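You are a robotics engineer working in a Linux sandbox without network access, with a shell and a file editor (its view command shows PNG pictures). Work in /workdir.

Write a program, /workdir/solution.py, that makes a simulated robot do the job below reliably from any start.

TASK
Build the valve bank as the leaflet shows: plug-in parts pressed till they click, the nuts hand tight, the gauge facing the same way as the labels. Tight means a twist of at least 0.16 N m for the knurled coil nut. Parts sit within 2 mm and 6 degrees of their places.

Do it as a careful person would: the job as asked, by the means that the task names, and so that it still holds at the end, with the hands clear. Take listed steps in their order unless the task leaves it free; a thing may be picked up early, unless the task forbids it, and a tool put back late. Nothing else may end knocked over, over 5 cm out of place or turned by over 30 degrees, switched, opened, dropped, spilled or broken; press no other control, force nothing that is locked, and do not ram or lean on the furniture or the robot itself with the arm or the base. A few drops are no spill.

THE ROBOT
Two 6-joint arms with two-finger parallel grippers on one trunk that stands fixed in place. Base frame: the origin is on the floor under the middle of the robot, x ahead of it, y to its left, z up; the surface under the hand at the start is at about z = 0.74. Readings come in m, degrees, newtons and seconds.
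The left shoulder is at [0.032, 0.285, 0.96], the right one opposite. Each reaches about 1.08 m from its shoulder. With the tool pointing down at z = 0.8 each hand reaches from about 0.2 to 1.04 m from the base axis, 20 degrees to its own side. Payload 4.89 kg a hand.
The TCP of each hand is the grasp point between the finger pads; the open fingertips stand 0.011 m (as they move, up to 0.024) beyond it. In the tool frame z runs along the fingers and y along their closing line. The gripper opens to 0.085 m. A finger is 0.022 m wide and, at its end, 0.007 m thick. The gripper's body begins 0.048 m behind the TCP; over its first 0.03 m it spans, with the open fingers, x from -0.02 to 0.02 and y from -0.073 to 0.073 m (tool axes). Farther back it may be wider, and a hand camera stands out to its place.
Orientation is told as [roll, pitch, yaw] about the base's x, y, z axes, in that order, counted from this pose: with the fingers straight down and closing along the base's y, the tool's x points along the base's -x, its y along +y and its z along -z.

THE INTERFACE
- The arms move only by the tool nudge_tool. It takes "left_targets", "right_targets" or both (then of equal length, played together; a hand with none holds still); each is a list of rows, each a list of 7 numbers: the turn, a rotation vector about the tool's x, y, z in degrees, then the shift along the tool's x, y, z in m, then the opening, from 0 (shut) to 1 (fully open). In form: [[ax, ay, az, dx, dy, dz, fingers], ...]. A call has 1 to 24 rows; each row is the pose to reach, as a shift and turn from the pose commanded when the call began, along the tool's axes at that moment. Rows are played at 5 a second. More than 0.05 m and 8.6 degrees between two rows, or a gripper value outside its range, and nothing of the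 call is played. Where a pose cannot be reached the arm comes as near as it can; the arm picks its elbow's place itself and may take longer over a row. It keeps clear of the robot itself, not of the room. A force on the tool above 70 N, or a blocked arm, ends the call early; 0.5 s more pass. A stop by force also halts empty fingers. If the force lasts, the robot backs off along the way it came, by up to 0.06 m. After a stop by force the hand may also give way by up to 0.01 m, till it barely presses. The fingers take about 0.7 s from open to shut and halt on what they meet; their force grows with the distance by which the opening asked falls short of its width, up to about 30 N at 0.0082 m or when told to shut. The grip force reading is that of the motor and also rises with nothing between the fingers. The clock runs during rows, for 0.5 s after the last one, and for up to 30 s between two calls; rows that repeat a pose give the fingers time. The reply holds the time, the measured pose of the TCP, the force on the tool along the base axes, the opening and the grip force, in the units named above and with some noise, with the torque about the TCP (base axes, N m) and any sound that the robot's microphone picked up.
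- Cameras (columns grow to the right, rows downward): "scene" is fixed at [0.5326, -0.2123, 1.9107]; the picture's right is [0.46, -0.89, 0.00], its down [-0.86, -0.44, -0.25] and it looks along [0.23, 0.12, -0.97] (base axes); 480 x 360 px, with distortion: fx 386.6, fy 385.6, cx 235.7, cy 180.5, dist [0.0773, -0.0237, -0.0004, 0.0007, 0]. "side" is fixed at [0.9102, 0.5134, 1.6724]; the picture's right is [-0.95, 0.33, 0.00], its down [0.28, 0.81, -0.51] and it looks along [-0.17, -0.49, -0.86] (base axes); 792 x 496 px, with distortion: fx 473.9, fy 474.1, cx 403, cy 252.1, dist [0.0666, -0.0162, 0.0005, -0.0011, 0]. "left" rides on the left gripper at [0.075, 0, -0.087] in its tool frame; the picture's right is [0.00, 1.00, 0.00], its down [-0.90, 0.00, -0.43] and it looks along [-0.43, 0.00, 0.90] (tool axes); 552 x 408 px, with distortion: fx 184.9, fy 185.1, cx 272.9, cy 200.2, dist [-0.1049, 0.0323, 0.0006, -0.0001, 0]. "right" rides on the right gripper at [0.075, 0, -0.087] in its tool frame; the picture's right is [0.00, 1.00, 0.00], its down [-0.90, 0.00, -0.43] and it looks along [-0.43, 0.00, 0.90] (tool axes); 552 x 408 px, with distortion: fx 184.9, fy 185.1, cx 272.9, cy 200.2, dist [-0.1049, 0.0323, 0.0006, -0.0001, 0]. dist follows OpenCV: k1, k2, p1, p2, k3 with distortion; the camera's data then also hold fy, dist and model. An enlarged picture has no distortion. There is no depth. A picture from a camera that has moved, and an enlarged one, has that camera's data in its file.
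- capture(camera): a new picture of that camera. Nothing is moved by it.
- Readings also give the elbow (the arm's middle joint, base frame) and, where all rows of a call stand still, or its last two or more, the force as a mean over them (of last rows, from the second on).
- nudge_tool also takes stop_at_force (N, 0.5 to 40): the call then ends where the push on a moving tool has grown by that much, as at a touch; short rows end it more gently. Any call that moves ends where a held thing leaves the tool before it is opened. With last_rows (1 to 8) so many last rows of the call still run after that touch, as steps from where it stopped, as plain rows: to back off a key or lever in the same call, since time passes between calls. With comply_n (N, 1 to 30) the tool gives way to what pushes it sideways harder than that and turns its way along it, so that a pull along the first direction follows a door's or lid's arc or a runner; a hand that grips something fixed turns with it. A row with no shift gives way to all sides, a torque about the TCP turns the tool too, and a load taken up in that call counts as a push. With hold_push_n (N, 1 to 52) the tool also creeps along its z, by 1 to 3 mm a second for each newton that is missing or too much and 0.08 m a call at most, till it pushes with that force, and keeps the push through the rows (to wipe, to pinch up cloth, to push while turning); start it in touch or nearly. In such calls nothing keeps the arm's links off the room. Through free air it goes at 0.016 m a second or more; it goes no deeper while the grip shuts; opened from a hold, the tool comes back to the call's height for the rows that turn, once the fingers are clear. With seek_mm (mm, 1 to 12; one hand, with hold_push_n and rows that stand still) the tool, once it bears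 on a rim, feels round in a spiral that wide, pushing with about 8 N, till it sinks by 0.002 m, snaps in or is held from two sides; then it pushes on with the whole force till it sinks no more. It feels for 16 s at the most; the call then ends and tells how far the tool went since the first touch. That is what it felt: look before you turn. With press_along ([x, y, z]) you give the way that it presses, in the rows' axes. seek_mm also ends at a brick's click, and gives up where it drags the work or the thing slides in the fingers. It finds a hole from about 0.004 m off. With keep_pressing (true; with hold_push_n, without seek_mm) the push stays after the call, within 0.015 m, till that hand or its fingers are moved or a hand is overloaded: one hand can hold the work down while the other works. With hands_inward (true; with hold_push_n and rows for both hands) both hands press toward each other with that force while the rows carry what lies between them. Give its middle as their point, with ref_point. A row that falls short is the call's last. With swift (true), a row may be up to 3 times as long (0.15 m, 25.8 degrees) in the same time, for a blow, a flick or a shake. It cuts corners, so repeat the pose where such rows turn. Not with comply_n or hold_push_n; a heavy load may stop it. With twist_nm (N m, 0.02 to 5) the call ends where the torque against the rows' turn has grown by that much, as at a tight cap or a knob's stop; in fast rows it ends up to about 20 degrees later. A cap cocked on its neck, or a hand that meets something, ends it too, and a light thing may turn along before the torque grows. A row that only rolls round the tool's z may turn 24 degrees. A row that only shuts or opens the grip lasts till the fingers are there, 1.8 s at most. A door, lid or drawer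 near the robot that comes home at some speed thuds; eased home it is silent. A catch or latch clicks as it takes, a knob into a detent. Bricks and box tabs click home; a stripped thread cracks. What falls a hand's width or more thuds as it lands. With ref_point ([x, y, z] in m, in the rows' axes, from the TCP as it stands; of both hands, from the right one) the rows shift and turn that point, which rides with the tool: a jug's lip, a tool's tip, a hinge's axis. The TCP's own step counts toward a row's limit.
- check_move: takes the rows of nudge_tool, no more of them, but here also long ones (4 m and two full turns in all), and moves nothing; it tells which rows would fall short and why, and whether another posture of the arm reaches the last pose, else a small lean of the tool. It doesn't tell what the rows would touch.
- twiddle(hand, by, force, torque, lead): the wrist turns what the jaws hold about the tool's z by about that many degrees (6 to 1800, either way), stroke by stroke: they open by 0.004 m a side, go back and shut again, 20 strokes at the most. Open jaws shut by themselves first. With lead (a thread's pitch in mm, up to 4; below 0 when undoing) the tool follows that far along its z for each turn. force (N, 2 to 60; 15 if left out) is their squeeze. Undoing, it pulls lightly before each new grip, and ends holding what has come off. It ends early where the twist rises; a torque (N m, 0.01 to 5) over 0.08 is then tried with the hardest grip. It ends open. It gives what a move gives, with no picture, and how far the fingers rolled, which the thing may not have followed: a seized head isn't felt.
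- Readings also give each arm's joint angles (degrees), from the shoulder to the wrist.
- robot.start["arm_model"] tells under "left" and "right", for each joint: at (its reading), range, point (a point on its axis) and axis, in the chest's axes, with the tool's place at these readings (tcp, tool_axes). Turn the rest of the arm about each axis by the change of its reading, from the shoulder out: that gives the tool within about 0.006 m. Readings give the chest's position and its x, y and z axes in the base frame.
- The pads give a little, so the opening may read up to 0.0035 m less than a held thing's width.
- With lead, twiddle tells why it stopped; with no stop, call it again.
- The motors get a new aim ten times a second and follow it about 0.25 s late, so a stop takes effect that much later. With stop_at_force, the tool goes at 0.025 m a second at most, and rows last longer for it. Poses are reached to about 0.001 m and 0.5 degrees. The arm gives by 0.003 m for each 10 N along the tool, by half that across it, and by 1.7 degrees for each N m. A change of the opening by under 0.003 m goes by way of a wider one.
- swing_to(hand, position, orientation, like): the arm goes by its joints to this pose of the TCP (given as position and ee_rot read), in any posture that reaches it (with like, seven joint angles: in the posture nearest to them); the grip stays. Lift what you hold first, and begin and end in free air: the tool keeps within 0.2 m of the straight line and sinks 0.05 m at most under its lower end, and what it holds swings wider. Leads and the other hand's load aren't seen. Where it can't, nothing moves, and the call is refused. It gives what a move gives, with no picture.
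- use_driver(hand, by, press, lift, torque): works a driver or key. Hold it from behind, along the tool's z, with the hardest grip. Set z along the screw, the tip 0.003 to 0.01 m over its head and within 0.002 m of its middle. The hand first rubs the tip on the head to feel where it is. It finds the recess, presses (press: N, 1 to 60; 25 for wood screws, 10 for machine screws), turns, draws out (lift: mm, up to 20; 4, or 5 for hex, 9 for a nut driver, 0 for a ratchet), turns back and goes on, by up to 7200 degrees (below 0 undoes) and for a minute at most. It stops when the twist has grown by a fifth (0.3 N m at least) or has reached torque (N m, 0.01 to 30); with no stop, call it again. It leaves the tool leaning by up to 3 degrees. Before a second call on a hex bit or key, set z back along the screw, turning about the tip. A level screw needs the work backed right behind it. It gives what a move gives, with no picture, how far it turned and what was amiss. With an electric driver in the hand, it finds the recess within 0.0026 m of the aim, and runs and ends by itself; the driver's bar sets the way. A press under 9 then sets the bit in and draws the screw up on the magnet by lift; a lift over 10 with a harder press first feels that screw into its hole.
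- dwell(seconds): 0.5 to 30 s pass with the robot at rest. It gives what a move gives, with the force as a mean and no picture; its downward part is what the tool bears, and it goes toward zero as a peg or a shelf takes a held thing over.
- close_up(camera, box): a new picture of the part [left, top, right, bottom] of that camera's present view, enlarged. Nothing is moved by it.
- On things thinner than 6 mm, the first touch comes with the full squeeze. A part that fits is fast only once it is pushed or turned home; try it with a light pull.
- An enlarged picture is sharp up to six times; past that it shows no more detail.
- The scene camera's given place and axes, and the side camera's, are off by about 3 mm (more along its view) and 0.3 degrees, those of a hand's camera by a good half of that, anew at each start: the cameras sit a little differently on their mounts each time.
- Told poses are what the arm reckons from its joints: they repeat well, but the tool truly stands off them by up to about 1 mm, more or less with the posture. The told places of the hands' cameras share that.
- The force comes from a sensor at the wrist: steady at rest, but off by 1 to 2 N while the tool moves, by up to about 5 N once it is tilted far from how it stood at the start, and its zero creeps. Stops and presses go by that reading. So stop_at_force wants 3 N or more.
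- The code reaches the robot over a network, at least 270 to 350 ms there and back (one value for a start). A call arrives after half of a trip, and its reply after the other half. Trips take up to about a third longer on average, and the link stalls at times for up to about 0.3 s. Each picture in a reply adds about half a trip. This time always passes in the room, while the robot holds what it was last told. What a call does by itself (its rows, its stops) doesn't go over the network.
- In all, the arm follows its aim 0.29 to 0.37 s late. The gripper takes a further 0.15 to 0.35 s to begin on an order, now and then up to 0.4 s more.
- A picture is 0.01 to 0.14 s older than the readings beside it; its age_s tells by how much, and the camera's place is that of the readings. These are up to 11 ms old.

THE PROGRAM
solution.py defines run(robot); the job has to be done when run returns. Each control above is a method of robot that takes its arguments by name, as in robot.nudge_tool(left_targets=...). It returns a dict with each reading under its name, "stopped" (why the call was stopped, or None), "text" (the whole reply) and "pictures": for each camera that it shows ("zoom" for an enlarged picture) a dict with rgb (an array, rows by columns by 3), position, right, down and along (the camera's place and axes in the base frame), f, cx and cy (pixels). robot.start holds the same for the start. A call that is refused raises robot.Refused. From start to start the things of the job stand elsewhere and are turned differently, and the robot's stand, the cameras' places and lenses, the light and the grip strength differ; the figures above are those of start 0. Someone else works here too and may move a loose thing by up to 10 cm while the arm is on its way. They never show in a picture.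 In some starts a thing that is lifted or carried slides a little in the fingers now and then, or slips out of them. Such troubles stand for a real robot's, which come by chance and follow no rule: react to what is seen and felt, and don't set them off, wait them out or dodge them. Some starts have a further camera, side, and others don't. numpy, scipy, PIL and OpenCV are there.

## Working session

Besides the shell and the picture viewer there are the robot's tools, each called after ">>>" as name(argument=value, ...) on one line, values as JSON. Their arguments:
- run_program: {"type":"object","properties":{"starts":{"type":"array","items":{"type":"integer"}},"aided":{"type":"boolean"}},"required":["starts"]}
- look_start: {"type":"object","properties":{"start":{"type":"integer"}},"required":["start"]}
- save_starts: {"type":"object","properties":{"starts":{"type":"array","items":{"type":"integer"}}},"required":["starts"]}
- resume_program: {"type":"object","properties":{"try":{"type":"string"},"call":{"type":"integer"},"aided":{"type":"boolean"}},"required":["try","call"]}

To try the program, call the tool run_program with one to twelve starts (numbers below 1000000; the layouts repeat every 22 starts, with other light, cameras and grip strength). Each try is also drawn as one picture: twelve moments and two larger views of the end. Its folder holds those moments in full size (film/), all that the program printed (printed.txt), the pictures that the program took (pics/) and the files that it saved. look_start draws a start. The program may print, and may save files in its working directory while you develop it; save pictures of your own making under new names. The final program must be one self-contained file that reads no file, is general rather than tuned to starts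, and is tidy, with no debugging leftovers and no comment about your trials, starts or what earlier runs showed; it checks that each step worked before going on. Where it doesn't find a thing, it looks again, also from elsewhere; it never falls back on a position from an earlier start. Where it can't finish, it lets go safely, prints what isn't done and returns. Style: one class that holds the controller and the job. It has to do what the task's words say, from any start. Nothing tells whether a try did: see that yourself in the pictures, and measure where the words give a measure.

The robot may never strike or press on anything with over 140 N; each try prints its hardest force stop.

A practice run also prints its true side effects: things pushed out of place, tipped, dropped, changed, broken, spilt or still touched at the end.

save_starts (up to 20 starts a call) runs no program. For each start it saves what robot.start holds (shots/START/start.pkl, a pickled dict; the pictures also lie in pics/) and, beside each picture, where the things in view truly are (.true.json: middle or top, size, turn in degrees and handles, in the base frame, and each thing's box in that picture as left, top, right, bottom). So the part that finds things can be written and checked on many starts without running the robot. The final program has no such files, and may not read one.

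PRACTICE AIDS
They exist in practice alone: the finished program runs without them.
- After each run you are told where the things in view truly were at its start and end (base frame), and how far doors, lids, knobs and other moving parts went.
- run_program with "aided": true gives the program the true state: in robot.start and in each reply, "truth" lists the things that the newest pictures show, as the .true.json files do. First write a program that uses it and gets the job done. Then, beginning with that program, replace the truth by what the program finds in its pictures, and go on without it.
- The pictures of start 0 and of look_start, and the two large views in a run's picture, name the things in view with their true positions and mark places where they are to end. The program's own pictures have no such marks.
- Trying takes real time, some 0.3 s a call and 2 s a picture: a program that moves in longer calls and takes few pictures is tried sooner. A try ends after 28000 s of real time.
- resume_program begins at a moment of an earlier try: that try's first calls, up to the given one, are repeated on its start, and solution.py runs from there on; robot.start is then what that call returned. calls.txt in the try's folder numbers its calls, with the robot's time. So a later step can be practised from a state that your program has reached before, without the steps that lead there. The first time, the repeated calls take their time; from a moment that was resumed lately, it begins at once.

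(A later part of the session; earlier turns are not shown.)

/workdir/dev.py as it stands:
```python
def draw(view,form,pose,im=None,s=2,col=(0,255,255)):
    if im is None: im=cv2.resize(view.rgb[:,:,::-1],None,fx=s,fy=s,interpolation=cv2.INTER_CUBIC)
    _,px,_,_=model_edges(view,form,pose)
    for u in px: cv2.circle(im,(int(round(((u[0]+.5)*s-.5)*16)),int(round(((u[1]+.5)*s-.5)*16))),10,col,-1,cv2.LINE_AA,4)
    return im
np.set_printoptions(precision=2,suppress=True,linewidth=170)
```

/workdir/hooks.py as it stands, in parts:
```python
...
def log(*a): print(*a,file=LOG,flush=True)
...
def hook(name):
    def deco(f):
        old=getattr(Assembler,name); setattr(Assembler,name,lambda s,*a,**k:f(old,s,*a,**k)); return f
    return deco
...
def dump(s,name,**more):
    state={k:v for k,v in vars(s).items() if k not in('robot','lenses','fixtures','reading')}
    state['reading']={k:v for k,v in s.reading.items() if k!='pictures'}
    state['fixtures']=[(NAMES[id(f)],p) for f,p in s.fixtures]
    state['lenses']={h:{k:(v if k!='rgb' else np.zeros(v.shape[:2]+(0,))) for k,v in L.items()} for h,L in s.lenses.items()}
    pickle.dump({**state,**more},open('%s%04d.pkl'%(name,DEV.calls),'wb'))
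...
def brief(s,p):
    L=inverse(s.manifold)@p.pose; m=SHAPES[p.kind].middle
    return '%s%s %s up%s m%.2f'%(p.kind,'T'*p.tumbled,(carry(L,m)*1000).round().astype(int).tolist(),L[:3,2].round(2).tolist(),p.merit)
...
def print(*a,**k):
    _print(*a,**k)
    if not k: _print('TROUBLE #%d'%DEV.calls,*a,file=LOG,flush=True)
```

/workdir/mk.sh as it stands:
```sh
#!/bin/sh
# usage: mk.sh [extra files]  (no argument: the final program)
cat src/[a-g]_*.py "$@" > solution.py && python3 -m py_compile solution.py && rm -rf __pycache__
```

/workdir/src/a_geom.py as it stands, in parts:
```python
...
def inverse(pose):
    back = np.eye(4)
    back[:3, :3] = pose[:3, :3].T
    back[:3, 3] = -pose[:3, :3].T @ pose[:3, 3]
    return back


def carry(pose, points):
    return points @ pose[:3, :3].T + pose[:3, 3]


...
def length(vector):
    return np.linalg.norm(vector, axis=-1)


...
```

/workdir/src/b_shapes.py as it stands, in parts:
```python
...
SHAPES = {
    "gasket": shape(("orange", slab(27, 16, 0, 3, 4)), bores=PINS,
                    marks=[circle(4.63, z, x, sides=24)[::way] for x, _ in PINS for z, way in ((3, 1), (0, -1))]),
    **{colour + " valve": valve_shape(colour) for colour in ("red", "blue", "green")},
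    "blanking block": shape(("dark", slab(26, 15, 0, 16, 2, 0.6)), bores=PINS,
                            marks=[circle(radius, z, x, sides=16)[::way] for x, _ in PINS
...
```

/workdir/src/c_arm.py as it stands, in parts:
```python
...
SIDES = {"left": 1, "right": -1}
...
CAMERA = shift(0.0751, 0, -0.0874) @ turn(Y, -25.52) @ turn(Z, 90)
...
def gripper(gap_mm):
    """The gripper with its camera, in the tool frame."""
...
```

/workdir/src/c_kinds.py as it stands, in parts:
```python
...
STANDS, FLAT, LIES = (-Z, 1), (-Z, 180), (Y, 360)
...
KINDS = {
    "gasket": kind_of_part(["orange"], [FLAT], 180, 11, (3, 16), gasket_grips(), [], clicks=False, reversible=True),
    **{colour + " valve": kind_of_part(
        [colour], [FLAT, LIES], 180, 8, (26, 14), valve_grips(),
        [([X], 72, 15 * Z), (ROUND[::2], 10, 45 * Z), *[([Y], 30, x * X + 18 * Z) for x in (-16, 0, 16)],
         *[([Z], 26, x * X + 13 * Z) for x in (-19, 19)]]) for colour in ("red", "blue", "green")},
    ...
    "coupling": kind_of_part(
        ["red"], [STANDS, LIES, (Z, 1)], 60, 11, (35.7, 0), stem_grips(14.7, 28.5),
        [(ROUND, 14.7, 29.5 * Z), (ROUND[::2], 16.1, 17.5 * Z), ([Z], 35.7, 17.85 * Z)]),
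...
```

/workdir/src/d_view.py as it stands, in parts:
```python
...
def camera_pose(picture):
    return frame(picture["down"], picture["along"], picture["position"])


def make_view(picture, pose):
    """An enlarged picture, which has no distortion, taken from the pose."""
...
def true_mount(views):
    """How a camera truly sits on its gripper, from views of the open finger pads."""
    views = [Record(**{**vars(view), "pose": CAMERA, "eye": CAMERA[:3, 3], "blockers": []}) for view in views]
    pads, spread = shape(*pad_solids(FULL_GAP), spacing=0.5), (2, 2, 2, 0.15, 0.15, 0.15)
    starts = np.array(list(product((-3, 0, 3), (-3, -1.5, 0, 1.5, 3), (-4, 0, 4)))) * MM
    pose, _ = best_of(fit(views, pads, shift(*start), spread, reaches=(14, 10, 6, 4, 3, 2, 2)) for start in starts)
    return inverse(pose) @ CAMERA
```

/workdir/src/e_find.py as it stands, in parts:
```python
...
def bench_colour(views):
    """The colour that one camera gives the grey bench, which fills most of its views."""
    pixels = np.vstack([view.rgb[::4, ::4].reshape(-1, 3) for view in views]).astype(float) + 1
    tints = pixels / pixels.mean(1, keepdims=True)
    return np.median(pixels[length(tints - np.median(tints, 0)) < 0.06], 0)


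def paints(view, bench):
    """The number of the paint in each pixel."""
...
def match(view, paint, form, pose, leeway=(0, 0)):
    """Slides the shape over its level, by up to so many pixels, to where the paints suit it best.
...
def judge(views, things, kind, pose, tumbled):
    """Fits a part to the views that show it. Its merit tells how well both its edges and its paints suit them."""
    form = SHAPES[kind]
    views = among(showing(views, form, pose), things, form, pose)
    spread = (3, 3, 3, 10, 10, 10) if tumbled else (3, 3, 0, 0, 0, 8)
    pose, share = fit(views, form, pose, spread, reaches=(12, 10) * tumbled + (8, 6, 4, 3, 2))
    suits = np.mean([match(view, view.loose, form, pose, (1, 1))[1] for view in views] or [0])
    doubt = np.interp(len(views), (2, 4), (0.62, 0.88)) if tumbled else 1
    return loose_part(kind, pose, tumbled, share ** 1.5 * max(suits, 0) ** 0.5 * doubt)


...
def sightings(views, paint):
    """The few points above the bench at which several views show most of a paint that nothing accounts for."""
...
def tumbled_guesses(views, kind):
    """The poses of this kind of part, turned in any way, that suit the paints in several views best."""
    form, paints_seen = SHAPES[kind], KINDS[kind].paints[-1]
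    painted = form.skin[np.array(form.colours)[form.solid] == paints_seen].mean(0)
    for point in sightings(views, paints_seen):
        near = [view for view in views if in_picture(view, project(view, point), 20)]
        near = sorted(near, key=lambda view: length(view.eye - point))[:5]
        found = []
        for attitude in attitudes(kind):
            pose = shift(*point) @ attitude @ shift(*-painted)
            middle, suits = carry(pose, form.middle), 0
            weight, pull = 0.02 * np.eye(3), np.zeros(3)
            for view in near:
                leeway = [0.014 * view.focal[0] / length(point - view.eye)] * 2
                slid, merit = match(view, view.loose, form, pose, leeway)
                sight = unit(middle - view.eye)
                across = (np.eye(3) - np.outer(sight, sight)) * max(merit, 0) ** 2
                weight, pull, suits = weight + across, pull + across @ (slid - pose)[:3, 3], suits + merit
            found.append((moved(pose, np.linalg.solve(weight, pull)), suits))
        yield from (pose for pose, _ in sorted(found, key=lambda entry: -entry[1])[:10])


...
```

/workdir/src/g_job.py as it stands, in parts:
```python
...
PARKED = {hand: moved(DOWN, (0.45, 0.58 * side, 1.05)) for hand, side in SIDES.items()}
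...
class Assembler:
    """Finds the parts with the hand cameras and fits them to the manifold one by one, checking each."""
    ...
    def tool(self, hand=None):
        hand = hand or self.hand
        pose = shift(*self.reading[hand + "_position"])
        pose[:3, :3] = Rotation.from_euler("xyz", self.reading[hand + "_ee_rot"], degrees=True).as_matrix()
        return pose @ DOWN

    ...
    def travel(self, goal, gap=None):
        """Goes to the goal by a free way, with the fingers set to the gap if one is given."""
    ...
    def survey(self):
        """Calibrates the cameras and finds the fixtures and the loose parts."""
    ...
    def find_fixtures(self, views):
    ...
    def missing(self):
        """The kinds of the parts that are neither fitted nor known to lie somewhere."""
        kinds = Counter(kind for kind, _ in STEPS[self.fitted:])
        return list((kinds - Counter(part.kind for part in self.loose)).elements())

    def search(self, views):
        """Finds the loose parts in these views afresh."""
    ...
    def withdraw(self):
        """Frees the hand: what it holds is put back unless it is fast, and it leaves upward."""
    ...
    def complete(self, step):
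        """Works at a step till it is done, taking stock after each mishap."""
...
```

```bash
cd /workdir; cat mont.py | head -20; cat t13.py | head -40; cat t17.py; python3 - <<'E'
import cv2,numpy as np,json
ns=[693,694,696,698,700,702,709,711,713,715,717,719]
ims=[cv2.imread(f'runs/030_start122/pics/{n}_zoom.png') for n in ns]
print([i.shape for i in ims])
ims=[cv2.putText(cv2.resize(i,(480,355)),str(n),(5,20),0,0.7,(0,255,255),2) for i,n in zip(ims,ns)]
cv2.imwrite('/tmp/m122.png',np.vstack([np.hstack(ims[k:k+4]) for k in (0,4,8)]))
E
```

```text
import cv2,glob,numpy as np,sys
def mont(fs,out,cols=3,w=640):
    ims=[]
    for f in fs:
        im=cv2.imread(f); im=cv2.resize(im,(w,int(w*408/552)),interpolation=cv2.INTER_CUBIC)
        cv2.putText(im,f.split('/')[-1][:-4],(5,20),0,0.6,(0,255,255),2); ims.append(im)
    while len(ims)%cols: ims.append(ims[0]*0)
    cv2.imwrite(out,np.vstack([np.hstack(ims[i:i+cols]) for i in range(0,len(ims),cols)]))
if __name__=='__main__':
    d=sys.argv[1]; a=int(sys.argv[2]); b=int(sys.argv[3])
    fs=sorted(glob.glob(f'/workdir/runs/{d}*/pics/*.png'))
    fs=[f for f in fs if a<=int(f.split('/')[-1].split('_')[0])<=b]
    cols=int(sys.argv[4]) if len(sys.argv)>4 else 3
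    mont(fs,sys.argv[5] if len(sys.argv)>5 else '/workdir/v.png',cols,1920//cols)
import re,glob
for f in sorted(glob.glob('/workdir/runs/0[12][0-9]_*/log.txt')):
    L=open(f).read().split('\n'); take=None; dropped=False; prev=None
    for l in L:
        if l.startswith('STEP'): dropped=False
        if 'slipped out' in l or l.startswith('ROOM'): dropped=True
        if l.startswith('TAKE'): take=l
        m=re.match(r'\s+#(\d+) \d+s (\S+) [lr] \[([^\]]*)\] \[([^\]]*)\] F \[([^\]]*)\]',l)
        if m:
            p=[float(x) for x in m[3].split()]; r=[float(x) for x in m[4].split()]
            if m[2].startswith('install<') and take and ' nut' in take:
                print(f.split('/')[-2],'#'+m[1],'drop' if dropped else '    ','dz %.1f'%(p[2]-prev[0][2]),'rot',prev[1][:2],re.search(r'#\d+',take)[0],re.search(r'tilt \S+',take)[0])
            prev=(p,r)
from lib import *
import json
from PIL import Image
PADS=shape(*pad_solids(FULL_GAP), spacing=0.5)
def load(run):
    recs=[]; f=open(run+'/fits.pkl','rb')
    while True:
        try: d=pickle.load(f)
        except Exception: break
        if d['name']=='pads': recs.append(d)
        elif len(recs)>=10: break
    zs=sorted(glob.glob(run+'/pics/*_zoom.json'))[:20][1::2]
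    out={'left':[],'right':[]}
    for d,z in zip(recs,zs):
        j=json.load(open(z)); j['rgb']=np.array(Image.open(z[:-4]+'png').convert('RGB'))
        assert abs(j['f']-d['focal'][0])<0.2
        out[d['hand']].append(make_view(j,CAMERA))
    return out
def go(run):
    try: V=load(run)
    except Exception as e: return run+' '+repr(e)
    s=run.split('/')[-1]
    for h,vs in V.items():
        t=time.time()
        R=[fit(vs,PADS,shift(*np.array(st)*MM),(2,2,2,0.15,0.15,0.15),reaches=(14,10,6,4,3,2,2)) for st in product((0,-2.5,2.5),(0,-2,2),(0,-3,3))]
        T,q=best_of(R); good=[length((a-T)[:3,3])<0.3*MM for a,_ in R]
        s+=' | %s q%.2f n%2d first%d second %.2f %.0fs'%((T[:3,3]*1000).round(1),q,sum(good),good[0],max([b for (a,b),g in zip(R,good) if not g],default=0),time.time()-t)
    return s
if __name__=='__main__':
    from multiprocessing import Pool
    cv2.setNumThreads(1)
    runs=[r for r in sorted(glob.glob('/workdir/runs/0*')) if os.path.exists(r+'/fits.pkl') and r.split('/')[-1][:3] in('018','019','024','028')]
    with Pool(2) as p:
        for s in p.imap(go,runs): print(s,flush=True)
[(411, 552, 3), (411, 552, 3), (411, 552, 3), (411, 552, 3), (411, 552, 3), (411, 552, 3), (411, 552, 3), (411, 552, 3), (411, 552, 3), (411, 552, 3), (411, 552, 3), (411, 552, 3)]
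```

View /tmp/m122.png

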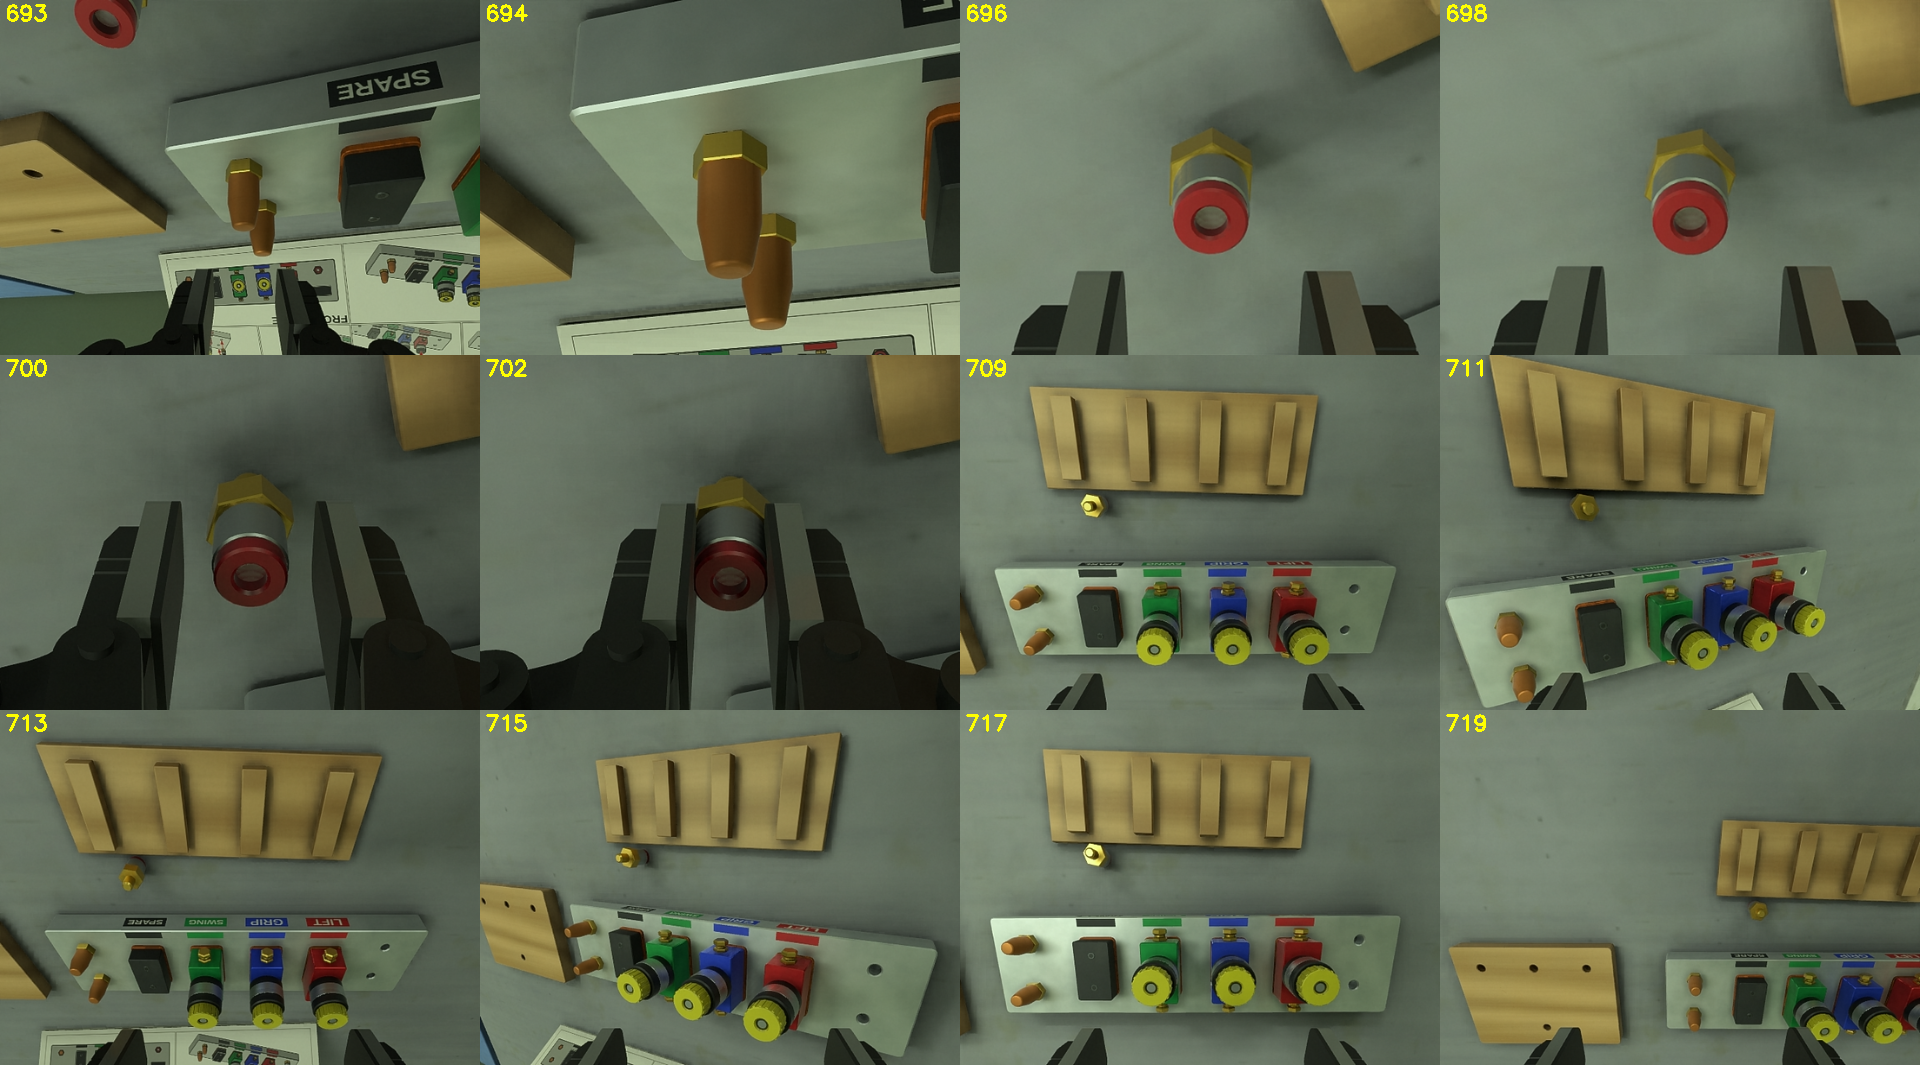

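```bash
cd /workdir; cat lib.py; cat > t18.py <<'E'
"""t18.py RUN FITTED pic numbers...: repeats a search from the pictures of a run of the final build"""
from lib import *
import json,sys
from PIL import Image
def pic(z):
    j=json.load(open(z)); j['rgb']=np.array(Image.open(z[:-4]+'png').convert('RGB')); return j
def mk(z,hand,mount):
    j=pic(z); tool=camera_pose(j)@inverse(CAMERA); v=make_view(j,tool@mount)
    v.hand,v.tool,v.blockers=hand,tool,[(gripper(85),tool)]; return v
def state(run):
    cache=f'/tmp/st_{run}.pkl'; zs=sorted(glob.glob(f'/workdir/runs/{run}/pics/*_zoom.json'))[:20]
    hands=['left']*4+['right']*6
    s=Assembler.__new__(Assembler); s.loose=[]; s.fitted=0
    if os.path.exists(cache): s.mounts=pickle.load(open(cache,'rb'))
    else:
        s.mounts={h:true_mount([mk(z,h,CAMERA) for z,k in zip(zs[1::2],hands) if k==h]) for h in SIDES}; pickle.dump(s.mounts,open(cache,'wb'))
    views=[mk(z,h,s.mounts[h]) for z,h in zip(zs[::2],hands)]
    s.bench={h:bench_colour([v for v in views if v.hand==h]) for h in SIDES}
    for v in views: v.paint=paints(v,s.bench[v.hand])
    s.find_fixtures(views); return s,views
def load(s,run,ns,hand='right'):
    views=[mk(f'/workdir/runs/{run}/pics/{n:03d}_zoom.json',hand,s.mounts[hand]) for n in ns]
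    for v in views: v.paint=paints(v,s.bench[hand])
    return views
if __name__=='__main__':
    run=sys.argv[1]; s,_=state(run); s.fitted=int(sys.argv[2]); views=load(s,run,map(int,sys.argv[3:]))
    t=time.time(); s.search(views); print('%.0fs'%(time.time()-t))
    for p in s.loose: print(p.kind,p.tumbled,(carry(p.pose,SHAPES[p.kind].middle)*1000).round(1),p.pose[:3,2].round(2),round(p.merit,2))
    pal=np.array([(0,0,0),(90,90,90),(150,150,150),(255,255,255),(40,40,40),(80,140,190),(0,0,255),(0,128,255),(0,200,200),(120,255,255),(0,200,0),(255,0,0)],np.uint8)
    cv2.imwrite('/tmp/p.png',np.vstack([np.hstack([v.rgb[:,:,::-1] for v in views[:4]]),np.hstack([pal[v.loose] for v in views[:4]])]))
E
python3 t18.py 030_start122 16 709 711 713 715 717
```

```text
import glob,pickle,sys,time,os
for f in sorted(glob.glob('/workdir/src/[a-f]_*.py')): exec(compile(open(f).read(),f,'exec'))
exec(open('/workdir/dev.py').read())
from util import truth
def survey(i):
    out=[]
    for d in pickle.load(open(glob.glob(f'/workdir/runs/01[34]_start{i}/survey.pkl')[0],'rb')):
        v=make_view(d['pic'],d['pose']); v.tool=d['tool']; v.hand=d['hand']; v.blockers=[(gripper(85),d['tool'])]; out.append(v)
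    return out
def tile(ims,cols,path='/workdir/v.png',w=None):
    ims=list(ims)
    if w: ims=[cv2.resize(i,(w,int(w*i.shape[0]/i.shape[1])),interpolation=cv2.INTER_AREA) for i in ims]
    ims=[cv2.resize(i,ims[0].shape[1::-1]) for i in ims]
    while len(ims)%cols: ims.append(ims[0]*0)
    cv2.imwrite(path,np.vstack([np.hstack(ims[i:i+cols]) for i in range(0,len(ims),cols)]))
def ortho_of(vs,z=0.74,res=0.002,get=lambda v:v.rgb):
    xs=np.arange(1.25,0.5,-res); ys=np.arange(0.62,-0.92,-res)
    P=np.stack([*np.meshgrid(xs,ys,indexing='ij'),np.full((len(xs),len(ys)),z)],-1)
    best=np.full(P.shape[:2],9.); out=np.zeros(P.shape,np.uint8)
    for v in vs:
        px=project(v,P); ok=in_picture(v,px)&(px[...,1]<v.size[1]-45); d=np.where(ok,length((P-v.eye)[...,:2]),9)
        im=cv2.remap(get(v),px.astype(np.float32),None,cv2.INTER_LINEAR); m=d<best; out[m]=im[m]; best=np.minimum(best,d)
    return outTraceback (most recent call last):
  File "/workdir/t18.py", line 26, in <module>
    run=sys.argv[1]; s,_=state(run); s.fitted=int(sys.argv[2]); views=load(s,run,map(int,sys.argv[3:]))
                         ~~~~~^^^^^
  File "/workdir/t18.py", line 13, in state
    s=Assembler.__new__(Assembler); s.loose=[]; s.fitted=0
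      ^^^^^^^^^
NameError: name 'Assembler' is not defined
```

View /tmp/p.png

```text
The path /tmp/p.png does not exist. Please provide a valid path.
```

```bash
cd /workdir; sed -i 's#^import json,sys#import json,sys\nexec(compile(open("/workdir/src/g_job.py").read(),"g_job.py","exec"))#' t18.py; python3 t18.py 030_start122 16 709 711 713 715 717
```

```text
101s
```

View /tmp/p.png

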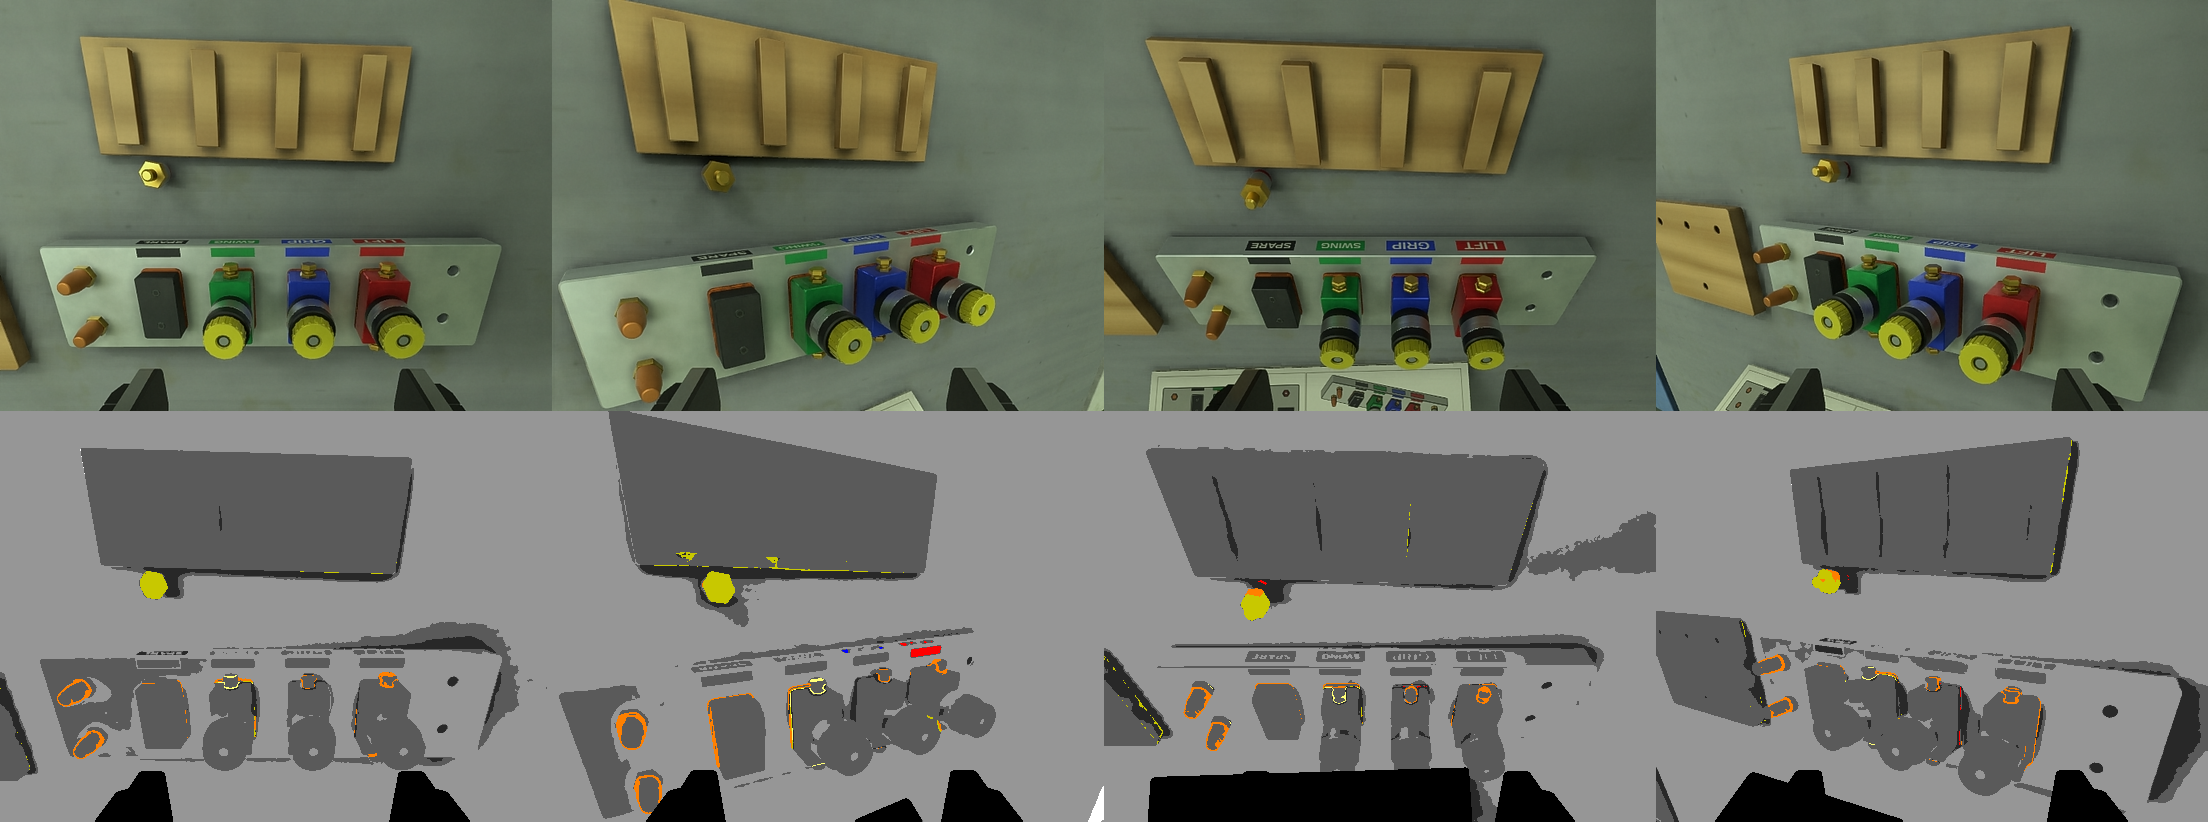

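```bash
cd /workdir; cp -r src old/src_030; python3 - <<'E'
import re
p='src/c_kinds.py'; s=open(p).read()
s=s.replace('''        ["red"], [STANDS, LIES, (Z, 1)], 60,''','''        ["brass", "red"], [STANDS, LIES, (Z, 1)], 60,''')
open(p,'w').write(s)
p='src/e_find.py'; s=open(p).read()
old='''    form, paints_seen = SHAPES[kind], KINDS[kind].paints[-1]
    painted = form.skin[np.array(form.colours)[form.solid] == paints_seen].mean(0)
    for point in sightings(views, paints_seen):
'''
new='''    form = SHAPES[kind]
    for paint, point in [(paint, point) for paint in KINDS[kind].paints for point in sightings(views, paint)]:
        painted = form.skin[np.array(form.colours)[form.solid] == paint].mean(0)
'''
assert old in s; s=s.replace(old,new); open(p,'w').write(s)
E
python3 t18.py 030_start122 16 709 711 713 715 717; grep -l "search" t*.py; for f in t7 t8 t9 t10 t11 t12; do echo "== $f"; head -c 900 $f.py; done
```

```text
86s
coupling False [ 752.2 -254.7  757.8] [ 0.  0. -1.] 0.63
t10.py
t13.py
t14.py
t16.py
t18.py
== t7
from t6 import *
def world(i,upto):
    M=FIX[i][0].copy(); M[2,3]=0.768; fixed=list(zip((MANIFOLD,RACK,HOLDER,LEAFLET),(M,*FIX[i][1:])))
    area=np.array([p[:3,3] for k,p in PARTS[i]]+[T[:3,3] for _,T in fixed])
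    return M,fixed+[(SHAPES[k],M@s) for k,s in STEPS[:upto]],area
if __name__=='__main__':
  for i in (3,0,10,5,19):
    M,fixed,area=world(i,17); maps=height_maps(fixed); seat=M@STEPS[17][1]; pl=free_places(maps,area)
    tools={h:moved(DOWN,(0.45,0.58*SIDES[h],1.05)) for h in SIDES}; s=''
    for down,_ in KINDS['gauge'].rests[1:]:
      for yaw in (0,130):
        p=Record(kind='gauge',pose=resting(SHAPES['gauge'],down,pl[1],yaw)); s+='| '
        holes=[Record(pose=seat@shift(z=0.005)@turn(Z,y),cost=0.5,seat=False,hole=True) for y in range(15,360,15)]
        for k in range(5):
            m=plan(maps,p,seatings('gauge',seat),stopovers('gauge',pl)+holes,tools)
            i== t8
from t4 import *
PARTS=pickle.load(open('parts.pkl','rb'))
RESTS={'gasket':[-Z],'valve':[-Z,Y,Y,-Y],'block':[-Z,-Z,Y,X,Z],'coil':[-Z,Y],'nut':[-Z,-Z,Y],'silencer':[Y],'coupling':[Y,Y,Y,Z],'gauge':[X,-X,(0,0.91,-0.42),(0,-0.91,-0.42)]}
def scene(seed):
    rng=np.random.default_rng(seed); i=seed%22; step=rng.integers(18); kind,seat=STEPS[step]
    M=FIX[i][0].copy(); M[2,3]=0.768; fixed=list(zip((MANIFOLD,RACK,HOLDER,LEAFLET),(M,*FIX[i][1:])))
    parts=[loose_part(k,p) for k,p in PARTS[i]]
    area=np.array([p.pose[:3,3] for p in parts]+[T[:3,3] for _,T in fixed])
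    for k,s in STEPS[:step+1]:
        c=[p for p in parts if p.kind==k]; me=c[rng.integers(len(c))]; parts=[p for p in parts if p is not me]
    fixed+=[(SHAPES[k],M@s) for k,s in STEPS[:step]]
    form=SHAPES[kind]; R=RESTS[kind.split()[-1]]; down=np.array(R[rng.integers(len(R))],float)
    things=fixed+things_of(parts); u=rn== t9
from t8 import *
def why(seed):
    s=scene(seed); maps=height_maps(s.fixed+things_of(s.parts)); ch=grip_choices(s.kind,True); n=0; ok=[]; why=Counter()
    for pose in likenesses(s.part):
        st=stop_at(pose)
        for h in SIDES:
            c=grip_costs(maps,s.kind,ch,st,h,None,())
            for j in np.flatnonzero(np.isfinite(c)):
                g=ch.grips[j]; T=pose@g.pose; n+=1
                if not arm_clear(maps,h,T): why['arm']+=1
                elif best_fit(maps,h,[T],g.width): ok.append((round(g.width*1000),round(angle_of(-g.pose[2,2])),round(angle_of(-T[2,2]))))
                else: why['hand']+=1
    L=inverse(s.M)@s.part.pose
    print(seed,s.kind,s.where,(carry(L,SHAPES[s.kind].middle)*1000).round(),L[:3,2].round(1),'cands',n,dict(why),'ok',len(ok),sorted(set(ok))[:7],'places',len(free_places(maps,s.area)))
np.set_printoptions(precision=2,suppress=True,linewid== t10
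from sv import *
import lib,sv,cProfile,pstats
G=spot.__globals__; J=G['judge']; seen=[]
def judge2(*a):
    p=J(*a); seen.append(p); return p
G['judge']=judge2
def go(arg):
    run,n=arg.split(':'); s,vs=state('018_start'+run,int(n)); seen.clear()
    pr=cProfile.Profile(); pr.runcall(s.search,vs); kind=STEPS[s.fitted][0]; out=[arg+' judged %d'%len(seen)]; done=[]
    for p in sorted([p for p in seen if p.kind==kind and length((p.pose[:3,3]-s.suspects[-1])[:2])<0.12],key=lambda p:-p.merit):
        if all(length((p.pose-q.pose)[:3,3])>0.002 or p.tumbled!=q.tumbled or abs(p.pose[:3,2]@q.pose[:3,2])<0.99 for q in done) and len(done)<4:
            done.append(p); out.append('   %s ov %.1f'%(brief(s,p),1000*max(overlap(*things_of([p]),o) for o in s.fixed())))
    st=pstats.Stats(pr).stats; out.append('   '+' '.join('%s %.0f'%(k[2],v[3]) for k,v in st.items() if v[3]>2 and 'src' in k[0]))
 == t11
from t4 import *
G=spot.__globals__; J=G['judge']; seen=[]
def judge2(*a):
    p=J(*a); p.nv=len(showing(a[0],SHAPES[p.kind],p.pose)); seen.append(p); return p
G['judge']=judge2
def go(i):
    seen.clear(); vs=prep(i); fixed=list(zip((MANIFOLD,RACK,HOLDER,LEAFLET),FIX[i])); parts=spot(vs,ALL,fixed); out=[]
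    for p in parts:
        if p.merit<0.66 or p.tumbled:
            c=carry(p.pose,SHAPES[p.kind].middle); out.append('%d %s'%(i,p.kind))
            for tumb in (False,True):
              for q in sorted([q for q in seen if q.kind==p.kind and q.tumbled==tumb and length(carry(q.pose,SHAPES[p.kind].middle)-c)<0.015],key=lambda q:-q.merit)[:2]:
                out.append('    %s %.2f nv%d %s %s'%('T'*q.tumbled,q.merit,q.nv,(carry(q.pose,SHAPES[p.kind].middle)*1000).round(1),q.pose[:3,2].round(2)))
    print('\n'.join(out),flush=True)
from multiprocessing import Pool
cv2.setNumThreads(== t12
from sv import *
def case(arg):
    run,n=arg.split(':'); s,_=state(run,int(n),'state'); kind=STEPS[s.fitted][0]
    for p in s.loose:
        if p.kind==kind and length((p.pose-s.manifold)[:2,3])<0.26:
            t=time.time(); things=s.things(but=p); r=plan_drag(things,p,[])
            print(arg,brief(s,p),'overlap %.1f'%(1000*max(overlap(*things_of([p]),o) for o in things)),r and (r[0],(r[2]*1000).round(),'tilt %.0f'%angle_of(-r[1][0][2,2])),'%.0fs'%(time.time()-t))
for a in sys.argv[1:]: case(a)
```

```bash
cd /workdir; cat t4.py; cat sv.py; cat t14.py | head -30; ls runs/0{18,19,24,28,29}_*/search*.pkl | wc -l
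```

```text
from t2 import *
FIX=pickle.load(open('fix.pkl','rb'))
ALL=['gasket']*4+['red valve','blue valve','green valve','blanking block']+['coil']*3+['nut']*3+['silencer']*2+['coupling','gauge']
NAME={'gasket':'valve gasket','blanking block':'blanking block','coil':'solenoid coil','nut':'knurled coil nut','coupling':'supply coupling','gauge':'manifold gauge'}
def one(i):
    t=time.time(); vs=prep(i); fixed=list(zip((MANIFOLD,RACK,HOLDER,LEAFLET),FIX[i]))
    parts=spot(vs,ALL,fixed); T=truth(i); s=''; worst=0
    for p in parts:
        c=carry(p.pose,SHAPES[p.kind].middle)
        if p.kind=='silencer': e=0
        else: e=min([length(np.array(x['centre'])-c) for x in T if x['name']==NAME.get(p.kind,'plug-in valve')] or [9])*1000
        up=p.pose[2,2]
        if p.tumbled or e>3 or p.merit<0.4 or (up<0.99 and not(p.kind=='gauge' and p.pose[2,0]<-0.99)): s+=' [%s %.2f%s e%.0f up%.1f]'%(p.kind,p.merit,'T'*p.tumbled,e,up)
    print(i,len(parts),'%.0fs'%(time.time()-t),s,flush=True)
    return [(p.kind,p.pose) for p in parts]
if __name__=='__main__':
    from multiprocessing import Pool
    cv2.setNumThreads(1)
    ids=[int(a) for a in sys.argv[1:]] or list(range(22))
    with Pool(2) as p: R=p.map(one,ids,1)
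    if len(ids)==22: pickle.dump(R,open('parts.pkl','wb'))
"""re-run a logged search with the present code"""
from rp import *
exec(compile(open('/workdir/src/g_job.py').read(),'g_job','exec'))
def state(run,n,name='search'):
    d=pickle.load(open(f'/workdir/runs/{run}/{name}{n:04d}.pkl','rb')); s=Assembler.__new__(Assembler); vars(s).update(d)
    s.fixtures=[(FORMS[k],p) for k,p in d['fixtures']]; vs=[]
    for v in d.get('views',[]):
        w=view_of(Record(run=run,blockers=[('gripper',v['tool'])],**v)); w.paint=paints(w,s.bench[w.hand]); w.n=v['n']; vs.append(w)
    return s,vs
def brief(s,p):
    L=inverse(s.manifold)@p.pose; m=SHAPES[p.kind].middle
    return '%s%s %s up%s m%.2f'%(p.kind,'T'*p.tumbled,(carry(L,m)*1000).round().astype(int).tolist(),(L[:3,2].round(2)+0).tolist(),p.merit)
def crop(v,point,form=None,pose=None,half=60,out=300):
    c=project(v,point); k=out/(2*half); A=np.array([[k,0,out/2-k*c[0]],[0,k,out/2-k*c[1]]])
    im=cv2.warpAffine(np.ascontiguousarray(v.rgb[:,:,::-1]),A,(out,out),flags=cv2.INTER_CUBIC)
    if form is not None:
        for u in model_edges(v,form,pose)[1]: cv2.circle(im,tuple(int(x) for x in (A@[*u,1])*16),9,(255,255,0),-1,cv2.LINE_AA,4)
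    return im
def one(arg):
    run,n=arg.split(':'); s,vs=state(run if '_' in run else '018_start'+run,int(n)); before=list(s.loose); t=time.time(); s.search(vs)
    kind=STEPS[s.fitted][0]
    new=[p for p in s.loose if all(q.kind!=p.kind or length((q.pose-p.pose)[:3,3])>0.007 for q in before)]
    print(arg,kind,'%.0fs'%(time.time()-t),[brief(s,p) for p in new],s.missing() or '',flush=True)
    p=([p for p in new if p.kind==kind] or new or [None])[0]
    if p is None: return [crop(v,s.suspects[-1],half=150) for v in vs[:5]]
    return [crop(v,carry(p.pose,SHAPES[p.kind].middle),SHAPES[p.kind],p.pose) for v in (vs*2)[:5]]
if __name__=='__main__':
    from multiprocessing import Pool
    cv2.setNumThreads(1)
    with Pool(2) as p: r=p.map(one,sys.argv[1:],1)
    sheet(sum(r,[]),5)
import re,glob
for f in sorted(glob.glob('/workdir/runs/0[12][0-9]_*/log.txt')):
    L=open(f).read().split('\n'); take=None; seq=[]; nutz=None
    for l in L:
        if l.startswith('TAKE'): take=l; seq=[]
        m=re.match(r'\s+fit#\d+ nut ([\d.]+) \[([^\]]*)\]',l)
        if m: nutz=[float(x) for x in m[2].split()]; toolz=prev[0] if 'prev' in dir() else None
        m=re.match(r'\s+#(\d+) \d+s (\S+) [lr] \[([^\]]*)\] \[([^\]]*)\] F \[([^\]]*)\](.*)',l)
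        if m:
            p=[float(x) for x in m[3].split()]; r=[float(x) for x in m[4].split()]; F=[float(x) for x in m[5].split()]
            if take and ' nut' in take and (m[2].startswith('lower<feel') or m[2].startswith('install<') or 'relieve<install' in m[2]):
                seq.append('%s z%.1f F%s %s'%(m[2][:5],p[2]-toolz[2]+nutz[2],F,'STOP' if 'stopped' in m[6] else '')+(' '+re.search(r"snap|pop|click|crack",m[6])[0] if re.search(r"snap|pop|click|crack",m[6]) else ''))
                if m[2].startswith('install<'): print(f.split('/')[-2][:3]+f.split('start')[-1].split('/')[0].rjust(3),'#'+m[1],' | '.join(seq))
            prev=(p,r)
182
```

```bash
cd /workdir; cat > t19.py <<'E'
"""repeats the logged searches made at the coupling's and the gauge's steps"""
from sv import *
import re
def job(a):
    run,n,line=a
    try:
        s,vs=state(run,n)
        for p in s.loose: p.one_way=getattr(p,'one_way',False)
        t=time.time(); before=list(s.loose); s.search(vs)
        new=[p for p in s.loose if all(q.kind!=p.kind or length((q.pose-p.pose)[:3,3])>0.003 for q in before)]
        return f'{run}:{n}\n   old {line[:230]}\n   now {len(vs)} views {time.time()-t:.0f}s new: {[brief(s,p) for p in new]} missing {s.missing()}'
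    except Exception as e: return f'{run}:{n} {e!r}'
jobs=[]
for f in sorted(glob.glob('/workdir/runs/0*/log.txt')):
    run=f.split('/')[-2]; step=0
    for l in open(f):
        if l.startswith('STEP'): step=int(l.split()[1])
        m=re.match(r'SEARCH #(\d+) (.*)',l)
        if m and step>=17 and os.path.exists(f'/workdir/runs/{run}/search{int(m[1]):04d}.pkl'): jobs.append((run,int(m[1]),m[2]))
print(len(jobs),flush=True)
from multiprocessing import Pool
cv2.setNumThreads(1)
with Pool(2) as p:
    for r in p.imap(job,jobs): print(r,flush=True)
E
(cp parts.pkl parts_old.pkl; python3 t4.py > /tmp/t4.out 2>&1; python3 t19.py > /tmp/t19.out 2>&1) &
cat > /tmp/resume2.py <<'E'

def run(robot):
    start=dict(robot.start); start['pictures']={h:robot.capture(camera=h)['pictures'][h] for h in SIDES}
    class R:
        def __getattr__(s,k): return start if k=='start' else getattr(robot,k)
    s=Assembler(R()); s.fitted=16
    try:
        s.survey(); log([brief(s,p) for p in s.loose])
        for step in range(16,18): s.complete(step)
    except LookupError as e: print('Stopped',e)
    s.withdraw(); s.travel(PARKED[s.hand]); print('fitted',s.fitted)
E
./mk.sh hooks.py /tmp/resume2.py
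```

```text
(no output)
```

>>> resume_program(try="030_start122", call=790)

```text
start 122: the program crashed; ended at 1770 s after 2 calls; force stops 0; side effects: none; picture: runs/031_start122/film.png
truly, at the start (base frame, m): valve gasket middle [0.711, -0.101, 0.758], turned -92.0 degrees; valve gasket middle [0.709, -0.157, 0.758], turned -92.0 degrees; valve gasket middle [0.707, -0.213, 0.758], turned -92.0 degrees; valve gasket middle [0.706, -0.269, 0.758], turned -92.0 degrees; solenoid coil middle [0.647, 0.291, 0.755], turned -109.0 degrees; solenoid coil middle [0.953, -0.106, 0.755], turned 69.0 degrees; solenoid coil middle [0.67, 0.01, 0.755], turned -5.0 degrees; plug-in valve middle [0.989, 0.029, 0.773], turned 79.0 degrees; plug-in valve middle [0.767, 0.328, 0.773], turned 141.0 degrees; plug-in valve middle [1.055, 0.179, 0.773], turned -78.0 degrees; knurled coil nut middle [0.746, -0.04, 0.746], turned -83.0 degrees; knurled coil nut middle [0.63, -0.266, 0.746], turned 143.0 degrees; knurled coil nut middle [0.701, 0.097, 0.746], turned 164.0 degrees; blanking block middle [0.66, -0.539, 0.748], turned -1.0 degrees; manifold gauge middle [0.775, -0.64, 0.751], turned 77.0 degrees; supply coupling middle [0.743, -0.332, 0.758], turned -150.0 degrees
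truly, at the end (base frame, m): valve gasket middle [0.849, -0.257, 0.77], turned -90.0 degrees; valve gasket middle [0.849, -0.199, 0.77], turned -89.0 degrees; valve gasket middle [0.849, -0.141, 0.769], turned -90.0 degrees; valve gasket middle [0.849, -0.083, 0.769], turned -90.0 degrees; solenoid coil middle [0.849, -0.141, 0.812], turned -92.0 degrees; solenoid coil middle [0.849, -0.199, 0.812], turned 55.0 degrees; solenoid coil middle [0.849, -0.083, 0.812], turned -52.0 degrees; plug-in valve middle [0.849, -0.083, 0.804], turned 90.0 degrees; plug-in valve middle [0.849, -0.141, 0.804], turned 90.0 degrees; plug-in valve middle [0.849, -0.199, 0.804], turned -90.0 degrees; knurled coil nut middle [0.849, -0.141, 0.833], turned -146.0 degrees; knurled coil nut middle [0.849, -0.199, 0.833], turned 77.0 degrees; knurled coil nut middle [0.849, -0.083, 0.833], turned 129.0 degrees; blanking block middle [0.849, -0.257, 0.779], turned 90.0 degrees; manifold gauge middle [0.775, -0.64, 0.751], turned 77.0 degrees; supply coupling middle [0.753, -0.254, 0.758], turned -161.0 degrees
Traceback (most recent call last):
  File "solution.py", line 2112, in run
    s.survey(); log([brief(s,p) for p in s.loose])
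    ~~~~~~~~^^
  File "solution.py", line 1490, in survey
    self.use("left")
    ~~~~~~~~^^^^^^^^
  File "solution.py", line 1425, in use
    self.travel(PARKED[self.hand])
    ~~~~~~~~~~~^^^^^^^^^^^^^^^^^^^
  File "solution.py", line 1403, in travel
    maps, load = height_maps(self.things()), np.zeros((0, 3))
                             ~~~~~~~~~~~^^
  File "solution.py", line 1439, in things
    return self.fixed() + things_of(part for part in self.loose if part is not but)
           ~~~~~~~~~~^^
  File "solution.py", line 1436, in fixed
    return self.fixtures + [(SHAPES[STEPS[step][0]], self.seat(step)) for step in steps]
                                                     ~~~~~~~~~^^^^^^
  File "solution.py", line 1431, in seat
    return self.manifold @ STEPS[step][1]
           ~~~~~~~~~~~~~~^~~~~~~~~~~~~~~~
ValueError: matmul: Input operand 0 does not have enough dimensions (has 0, gufunc core with signature (n?,k),(k,m?)->(n?,m?) requires 1)
```

```bash
cd /workdir; cat > /tmp/resume2.py <<'E'

@hook('find_fixtures')
def _(old,s,v):
    r=old(s,v); s.fitted=16; return r
def run(robot):
    start=dict(robot.start); start['pictures']={h:robot.capture(camera=h)['pictures'][h] for h in SIDES}
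    class R:
        def __getattr__(s,k): return start if k=='start' else getattr(robot,k)
    s=Assembler(R())
    try:
        s.survey(); log([brief(s,p) for p in s.loose])
        for step in range(16,18): s.complete(step)
    except LookupError as e: print('Stopped',e)
    s.withdraw(); s.travel(PARKED[s.hand]); print('fitted',s.fitted)
E
./mk.sh hooks.py /tmp/resume2.py; cat /tmp/t4.out /tmp/t19.out | cut -c1-260
```

```text
0 18 26s 
1 18 28s 
3 18 87s  [gauge 0.85 e1 up0.4]
2 18 92s 
5 18 34s 
4 18 42s 
6 18 32s 
7 18 28s 
8 18 45s 
9 18 65s 
10 18 48s 
11 18 43s 
12 18 19s 
13 18 26s 
14 18 26s 
16 18 21s 
15 18 41s  [coil 0.60T e5 up1.0]
17 18 38s 
18 18 28s 
19 18 32s 
21 18 38s  [silencer 0.95 e0 up0.0]
20 18 91s 
20
017_start43:688
   old 5 views 22s new: ['gauge [107, -64, -17] up[0.09, -1.0, 0.0] m0.77'] low: [] missing []
   now 5 views 18s new: ['gauge [107, -64, -17] up[0.09, -1.0, 0.0] m0.77'] missing []
018_start29:780
   old 5 views 3s new: [] low: [] missing []
   now 5 views 3s new: [] missing []
018_start29:806
   old 6 views 2s new: ['coupling [-88, 125, -20] up[0.96, 0.27, 0.0] m0.88'] low: [] missing []
   now 6 views 2s new: ['coupling [-88, 125, -20] up[0.96, 0.27, 0.0] m0.88'] missing []
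019_start44:1410
   old 6 views 4s new: ['coupling [-99, 74, -20] up[-1.0, 0.03, 0.0] m0.82'] low: [] missing []
   now 6 views 8s new: ['coupling [-99, 74, -20] up[-1.0, 0.03, 0.0] m0.83'] missing []
019_start44:1495
   old 6 views 64s new: ['gaugeT [169, -116, -17] up[-0.49, 0.87, 0.05] m0.68'] low: [] missing []
   now 6 views 87s new: ['gaugeT [169, -116, -17] up[-0.49, 0.87, 0.05] m0.68'] missing []
019_start44:1532
   old 5 views 116s new: ['gaugeT [7, 146, 17] up[-0.67, -0.59, 0.46] m0.60'] low: [] missing []
   now 5 views 152s new: ['gaugeT [7, 146, 17] up[-0.67, -0.59, 0.46] m0.60'] missing []
019_start44:1542
   old 5 views 111s new: [] low: [] missing []
   now 5 views 159s new: [] missing []
019_start44:1551
   old 5 views 111s new: [] low: [] missing []
   now 5 views 147s new: [] missing []
019_start48:816
   old 6 views 31s new: ['couplingT [-130, 47, -2] up[-0.0, 0.0, 1.0] m0.45'] low: [] missing []
   now 6 views 35s new: ['couplingT [-130, 47, -2] up[0.0, 0.0, 1.0] m0.45'] missing []
019_start48:871
   old 6 views 5s new: ['gauge [-66, 144, -17] up[0.05, -1.0, 0.0] m0.83'] low: [] missing []
   now 6 views 8s new: ['gauge [-66, 144, -17] up[0.05, -1.0, 0.0] m0.83'] missing []
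019_start49:874
   old 6 views 94s new: ['coupling [-24, 139, 18] up[0.0, 0.0, 1.0] m0.66'] low: ['gauge [105, -134, -17] up[-0.76, -0.64, 0.0] m0.39'] missing []
   now 6 views 98s new: ['coupling [-24, 139, 18] up[0.0, 0.0, 1.0] m0.66'] missing []
019_start49:937
   old 6 views 7s new: ['gauge [-169, 281, -17] up[0.09, -1.0, 0.0] m0.73'] low: [] missing []
   now 6 views 10s new: ['gauge [-169, 281, -17] up[0.09, -1.0, 0.0] m0.73'] missing []
019_start50:869
   old 6 views 5s new: ['coupling [-10, 125, 8] up[0.18, -0.98, 0.0] m0.76'] low: [] missing []
   now 6 views 7s new: ['coupling [-10, 125, 8] up[0.18, -0.98, 0.0] m0.76'] missing []
019_start50:954
   old 6 views 9s new: ['gauge [-138, 98, -12] up[0.43, 0.8, 0.42] m0.68'] low: [] missing []
   now 6 views 6s new: ['gauge [-138, 98, -12] up[0.43, 0.8, 0.42] m0.68'] missing []
019_start52:753
   old 6 views 12s new: ['coupling [-72, 6, -20] up[0.12, 0.99, 0.0] m0.82'] low: [] missing []
   now 6 views 7s new: ['coupling [-72, 6, -20] up[0.12, 0.99, 0.0] m0.82'] missing []
019_start52:831
   old 6 views 5s new: ['gauge [143, 153, -17] up[-0.48, -0.88, 0.0] m0.79'] low: [] missing []
   now 6 views 5s new: ['gauge [143, 153, -17] up[-0.48, -0.88, 0.0] m0.79'] missing []
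019_start53:869
   old 6 views 99s new: ['gaugeT [-161, 27, -7] up[0.89, -0.45, 0.1] m0.71'] low: [] missing []
   now 6 views 131s new: ['gaugeT [-161, 27, -7] up[0.89, -0.45, 0.1] m0.71'] missing []
019_start53:879
   old 5 views 8s new: [] low: [] missing []
   now 5 views 10s new: [] missing []
024_start81:669
   old 5 views 1s new: ['coupling [-69, 8, -20] up[0.82, 0.57, 0.0] m0.85'] low: [] missing []
   now 5 views 2s new: ['coupling [-69, 8, -20] up[0.82, 0.57, 0.0] m0.85'] missing []
028_start92:755
   old 5 views 6s new: ['gauge [-141, 235, -17] up[1.0, 0.04, 0.0] m0.74'] low: [] missing []
   now 5 views 8s new: ['gauge [-141, 235, -17] up[1.0, 0.04, 0.0] m0.74'] missing []
```

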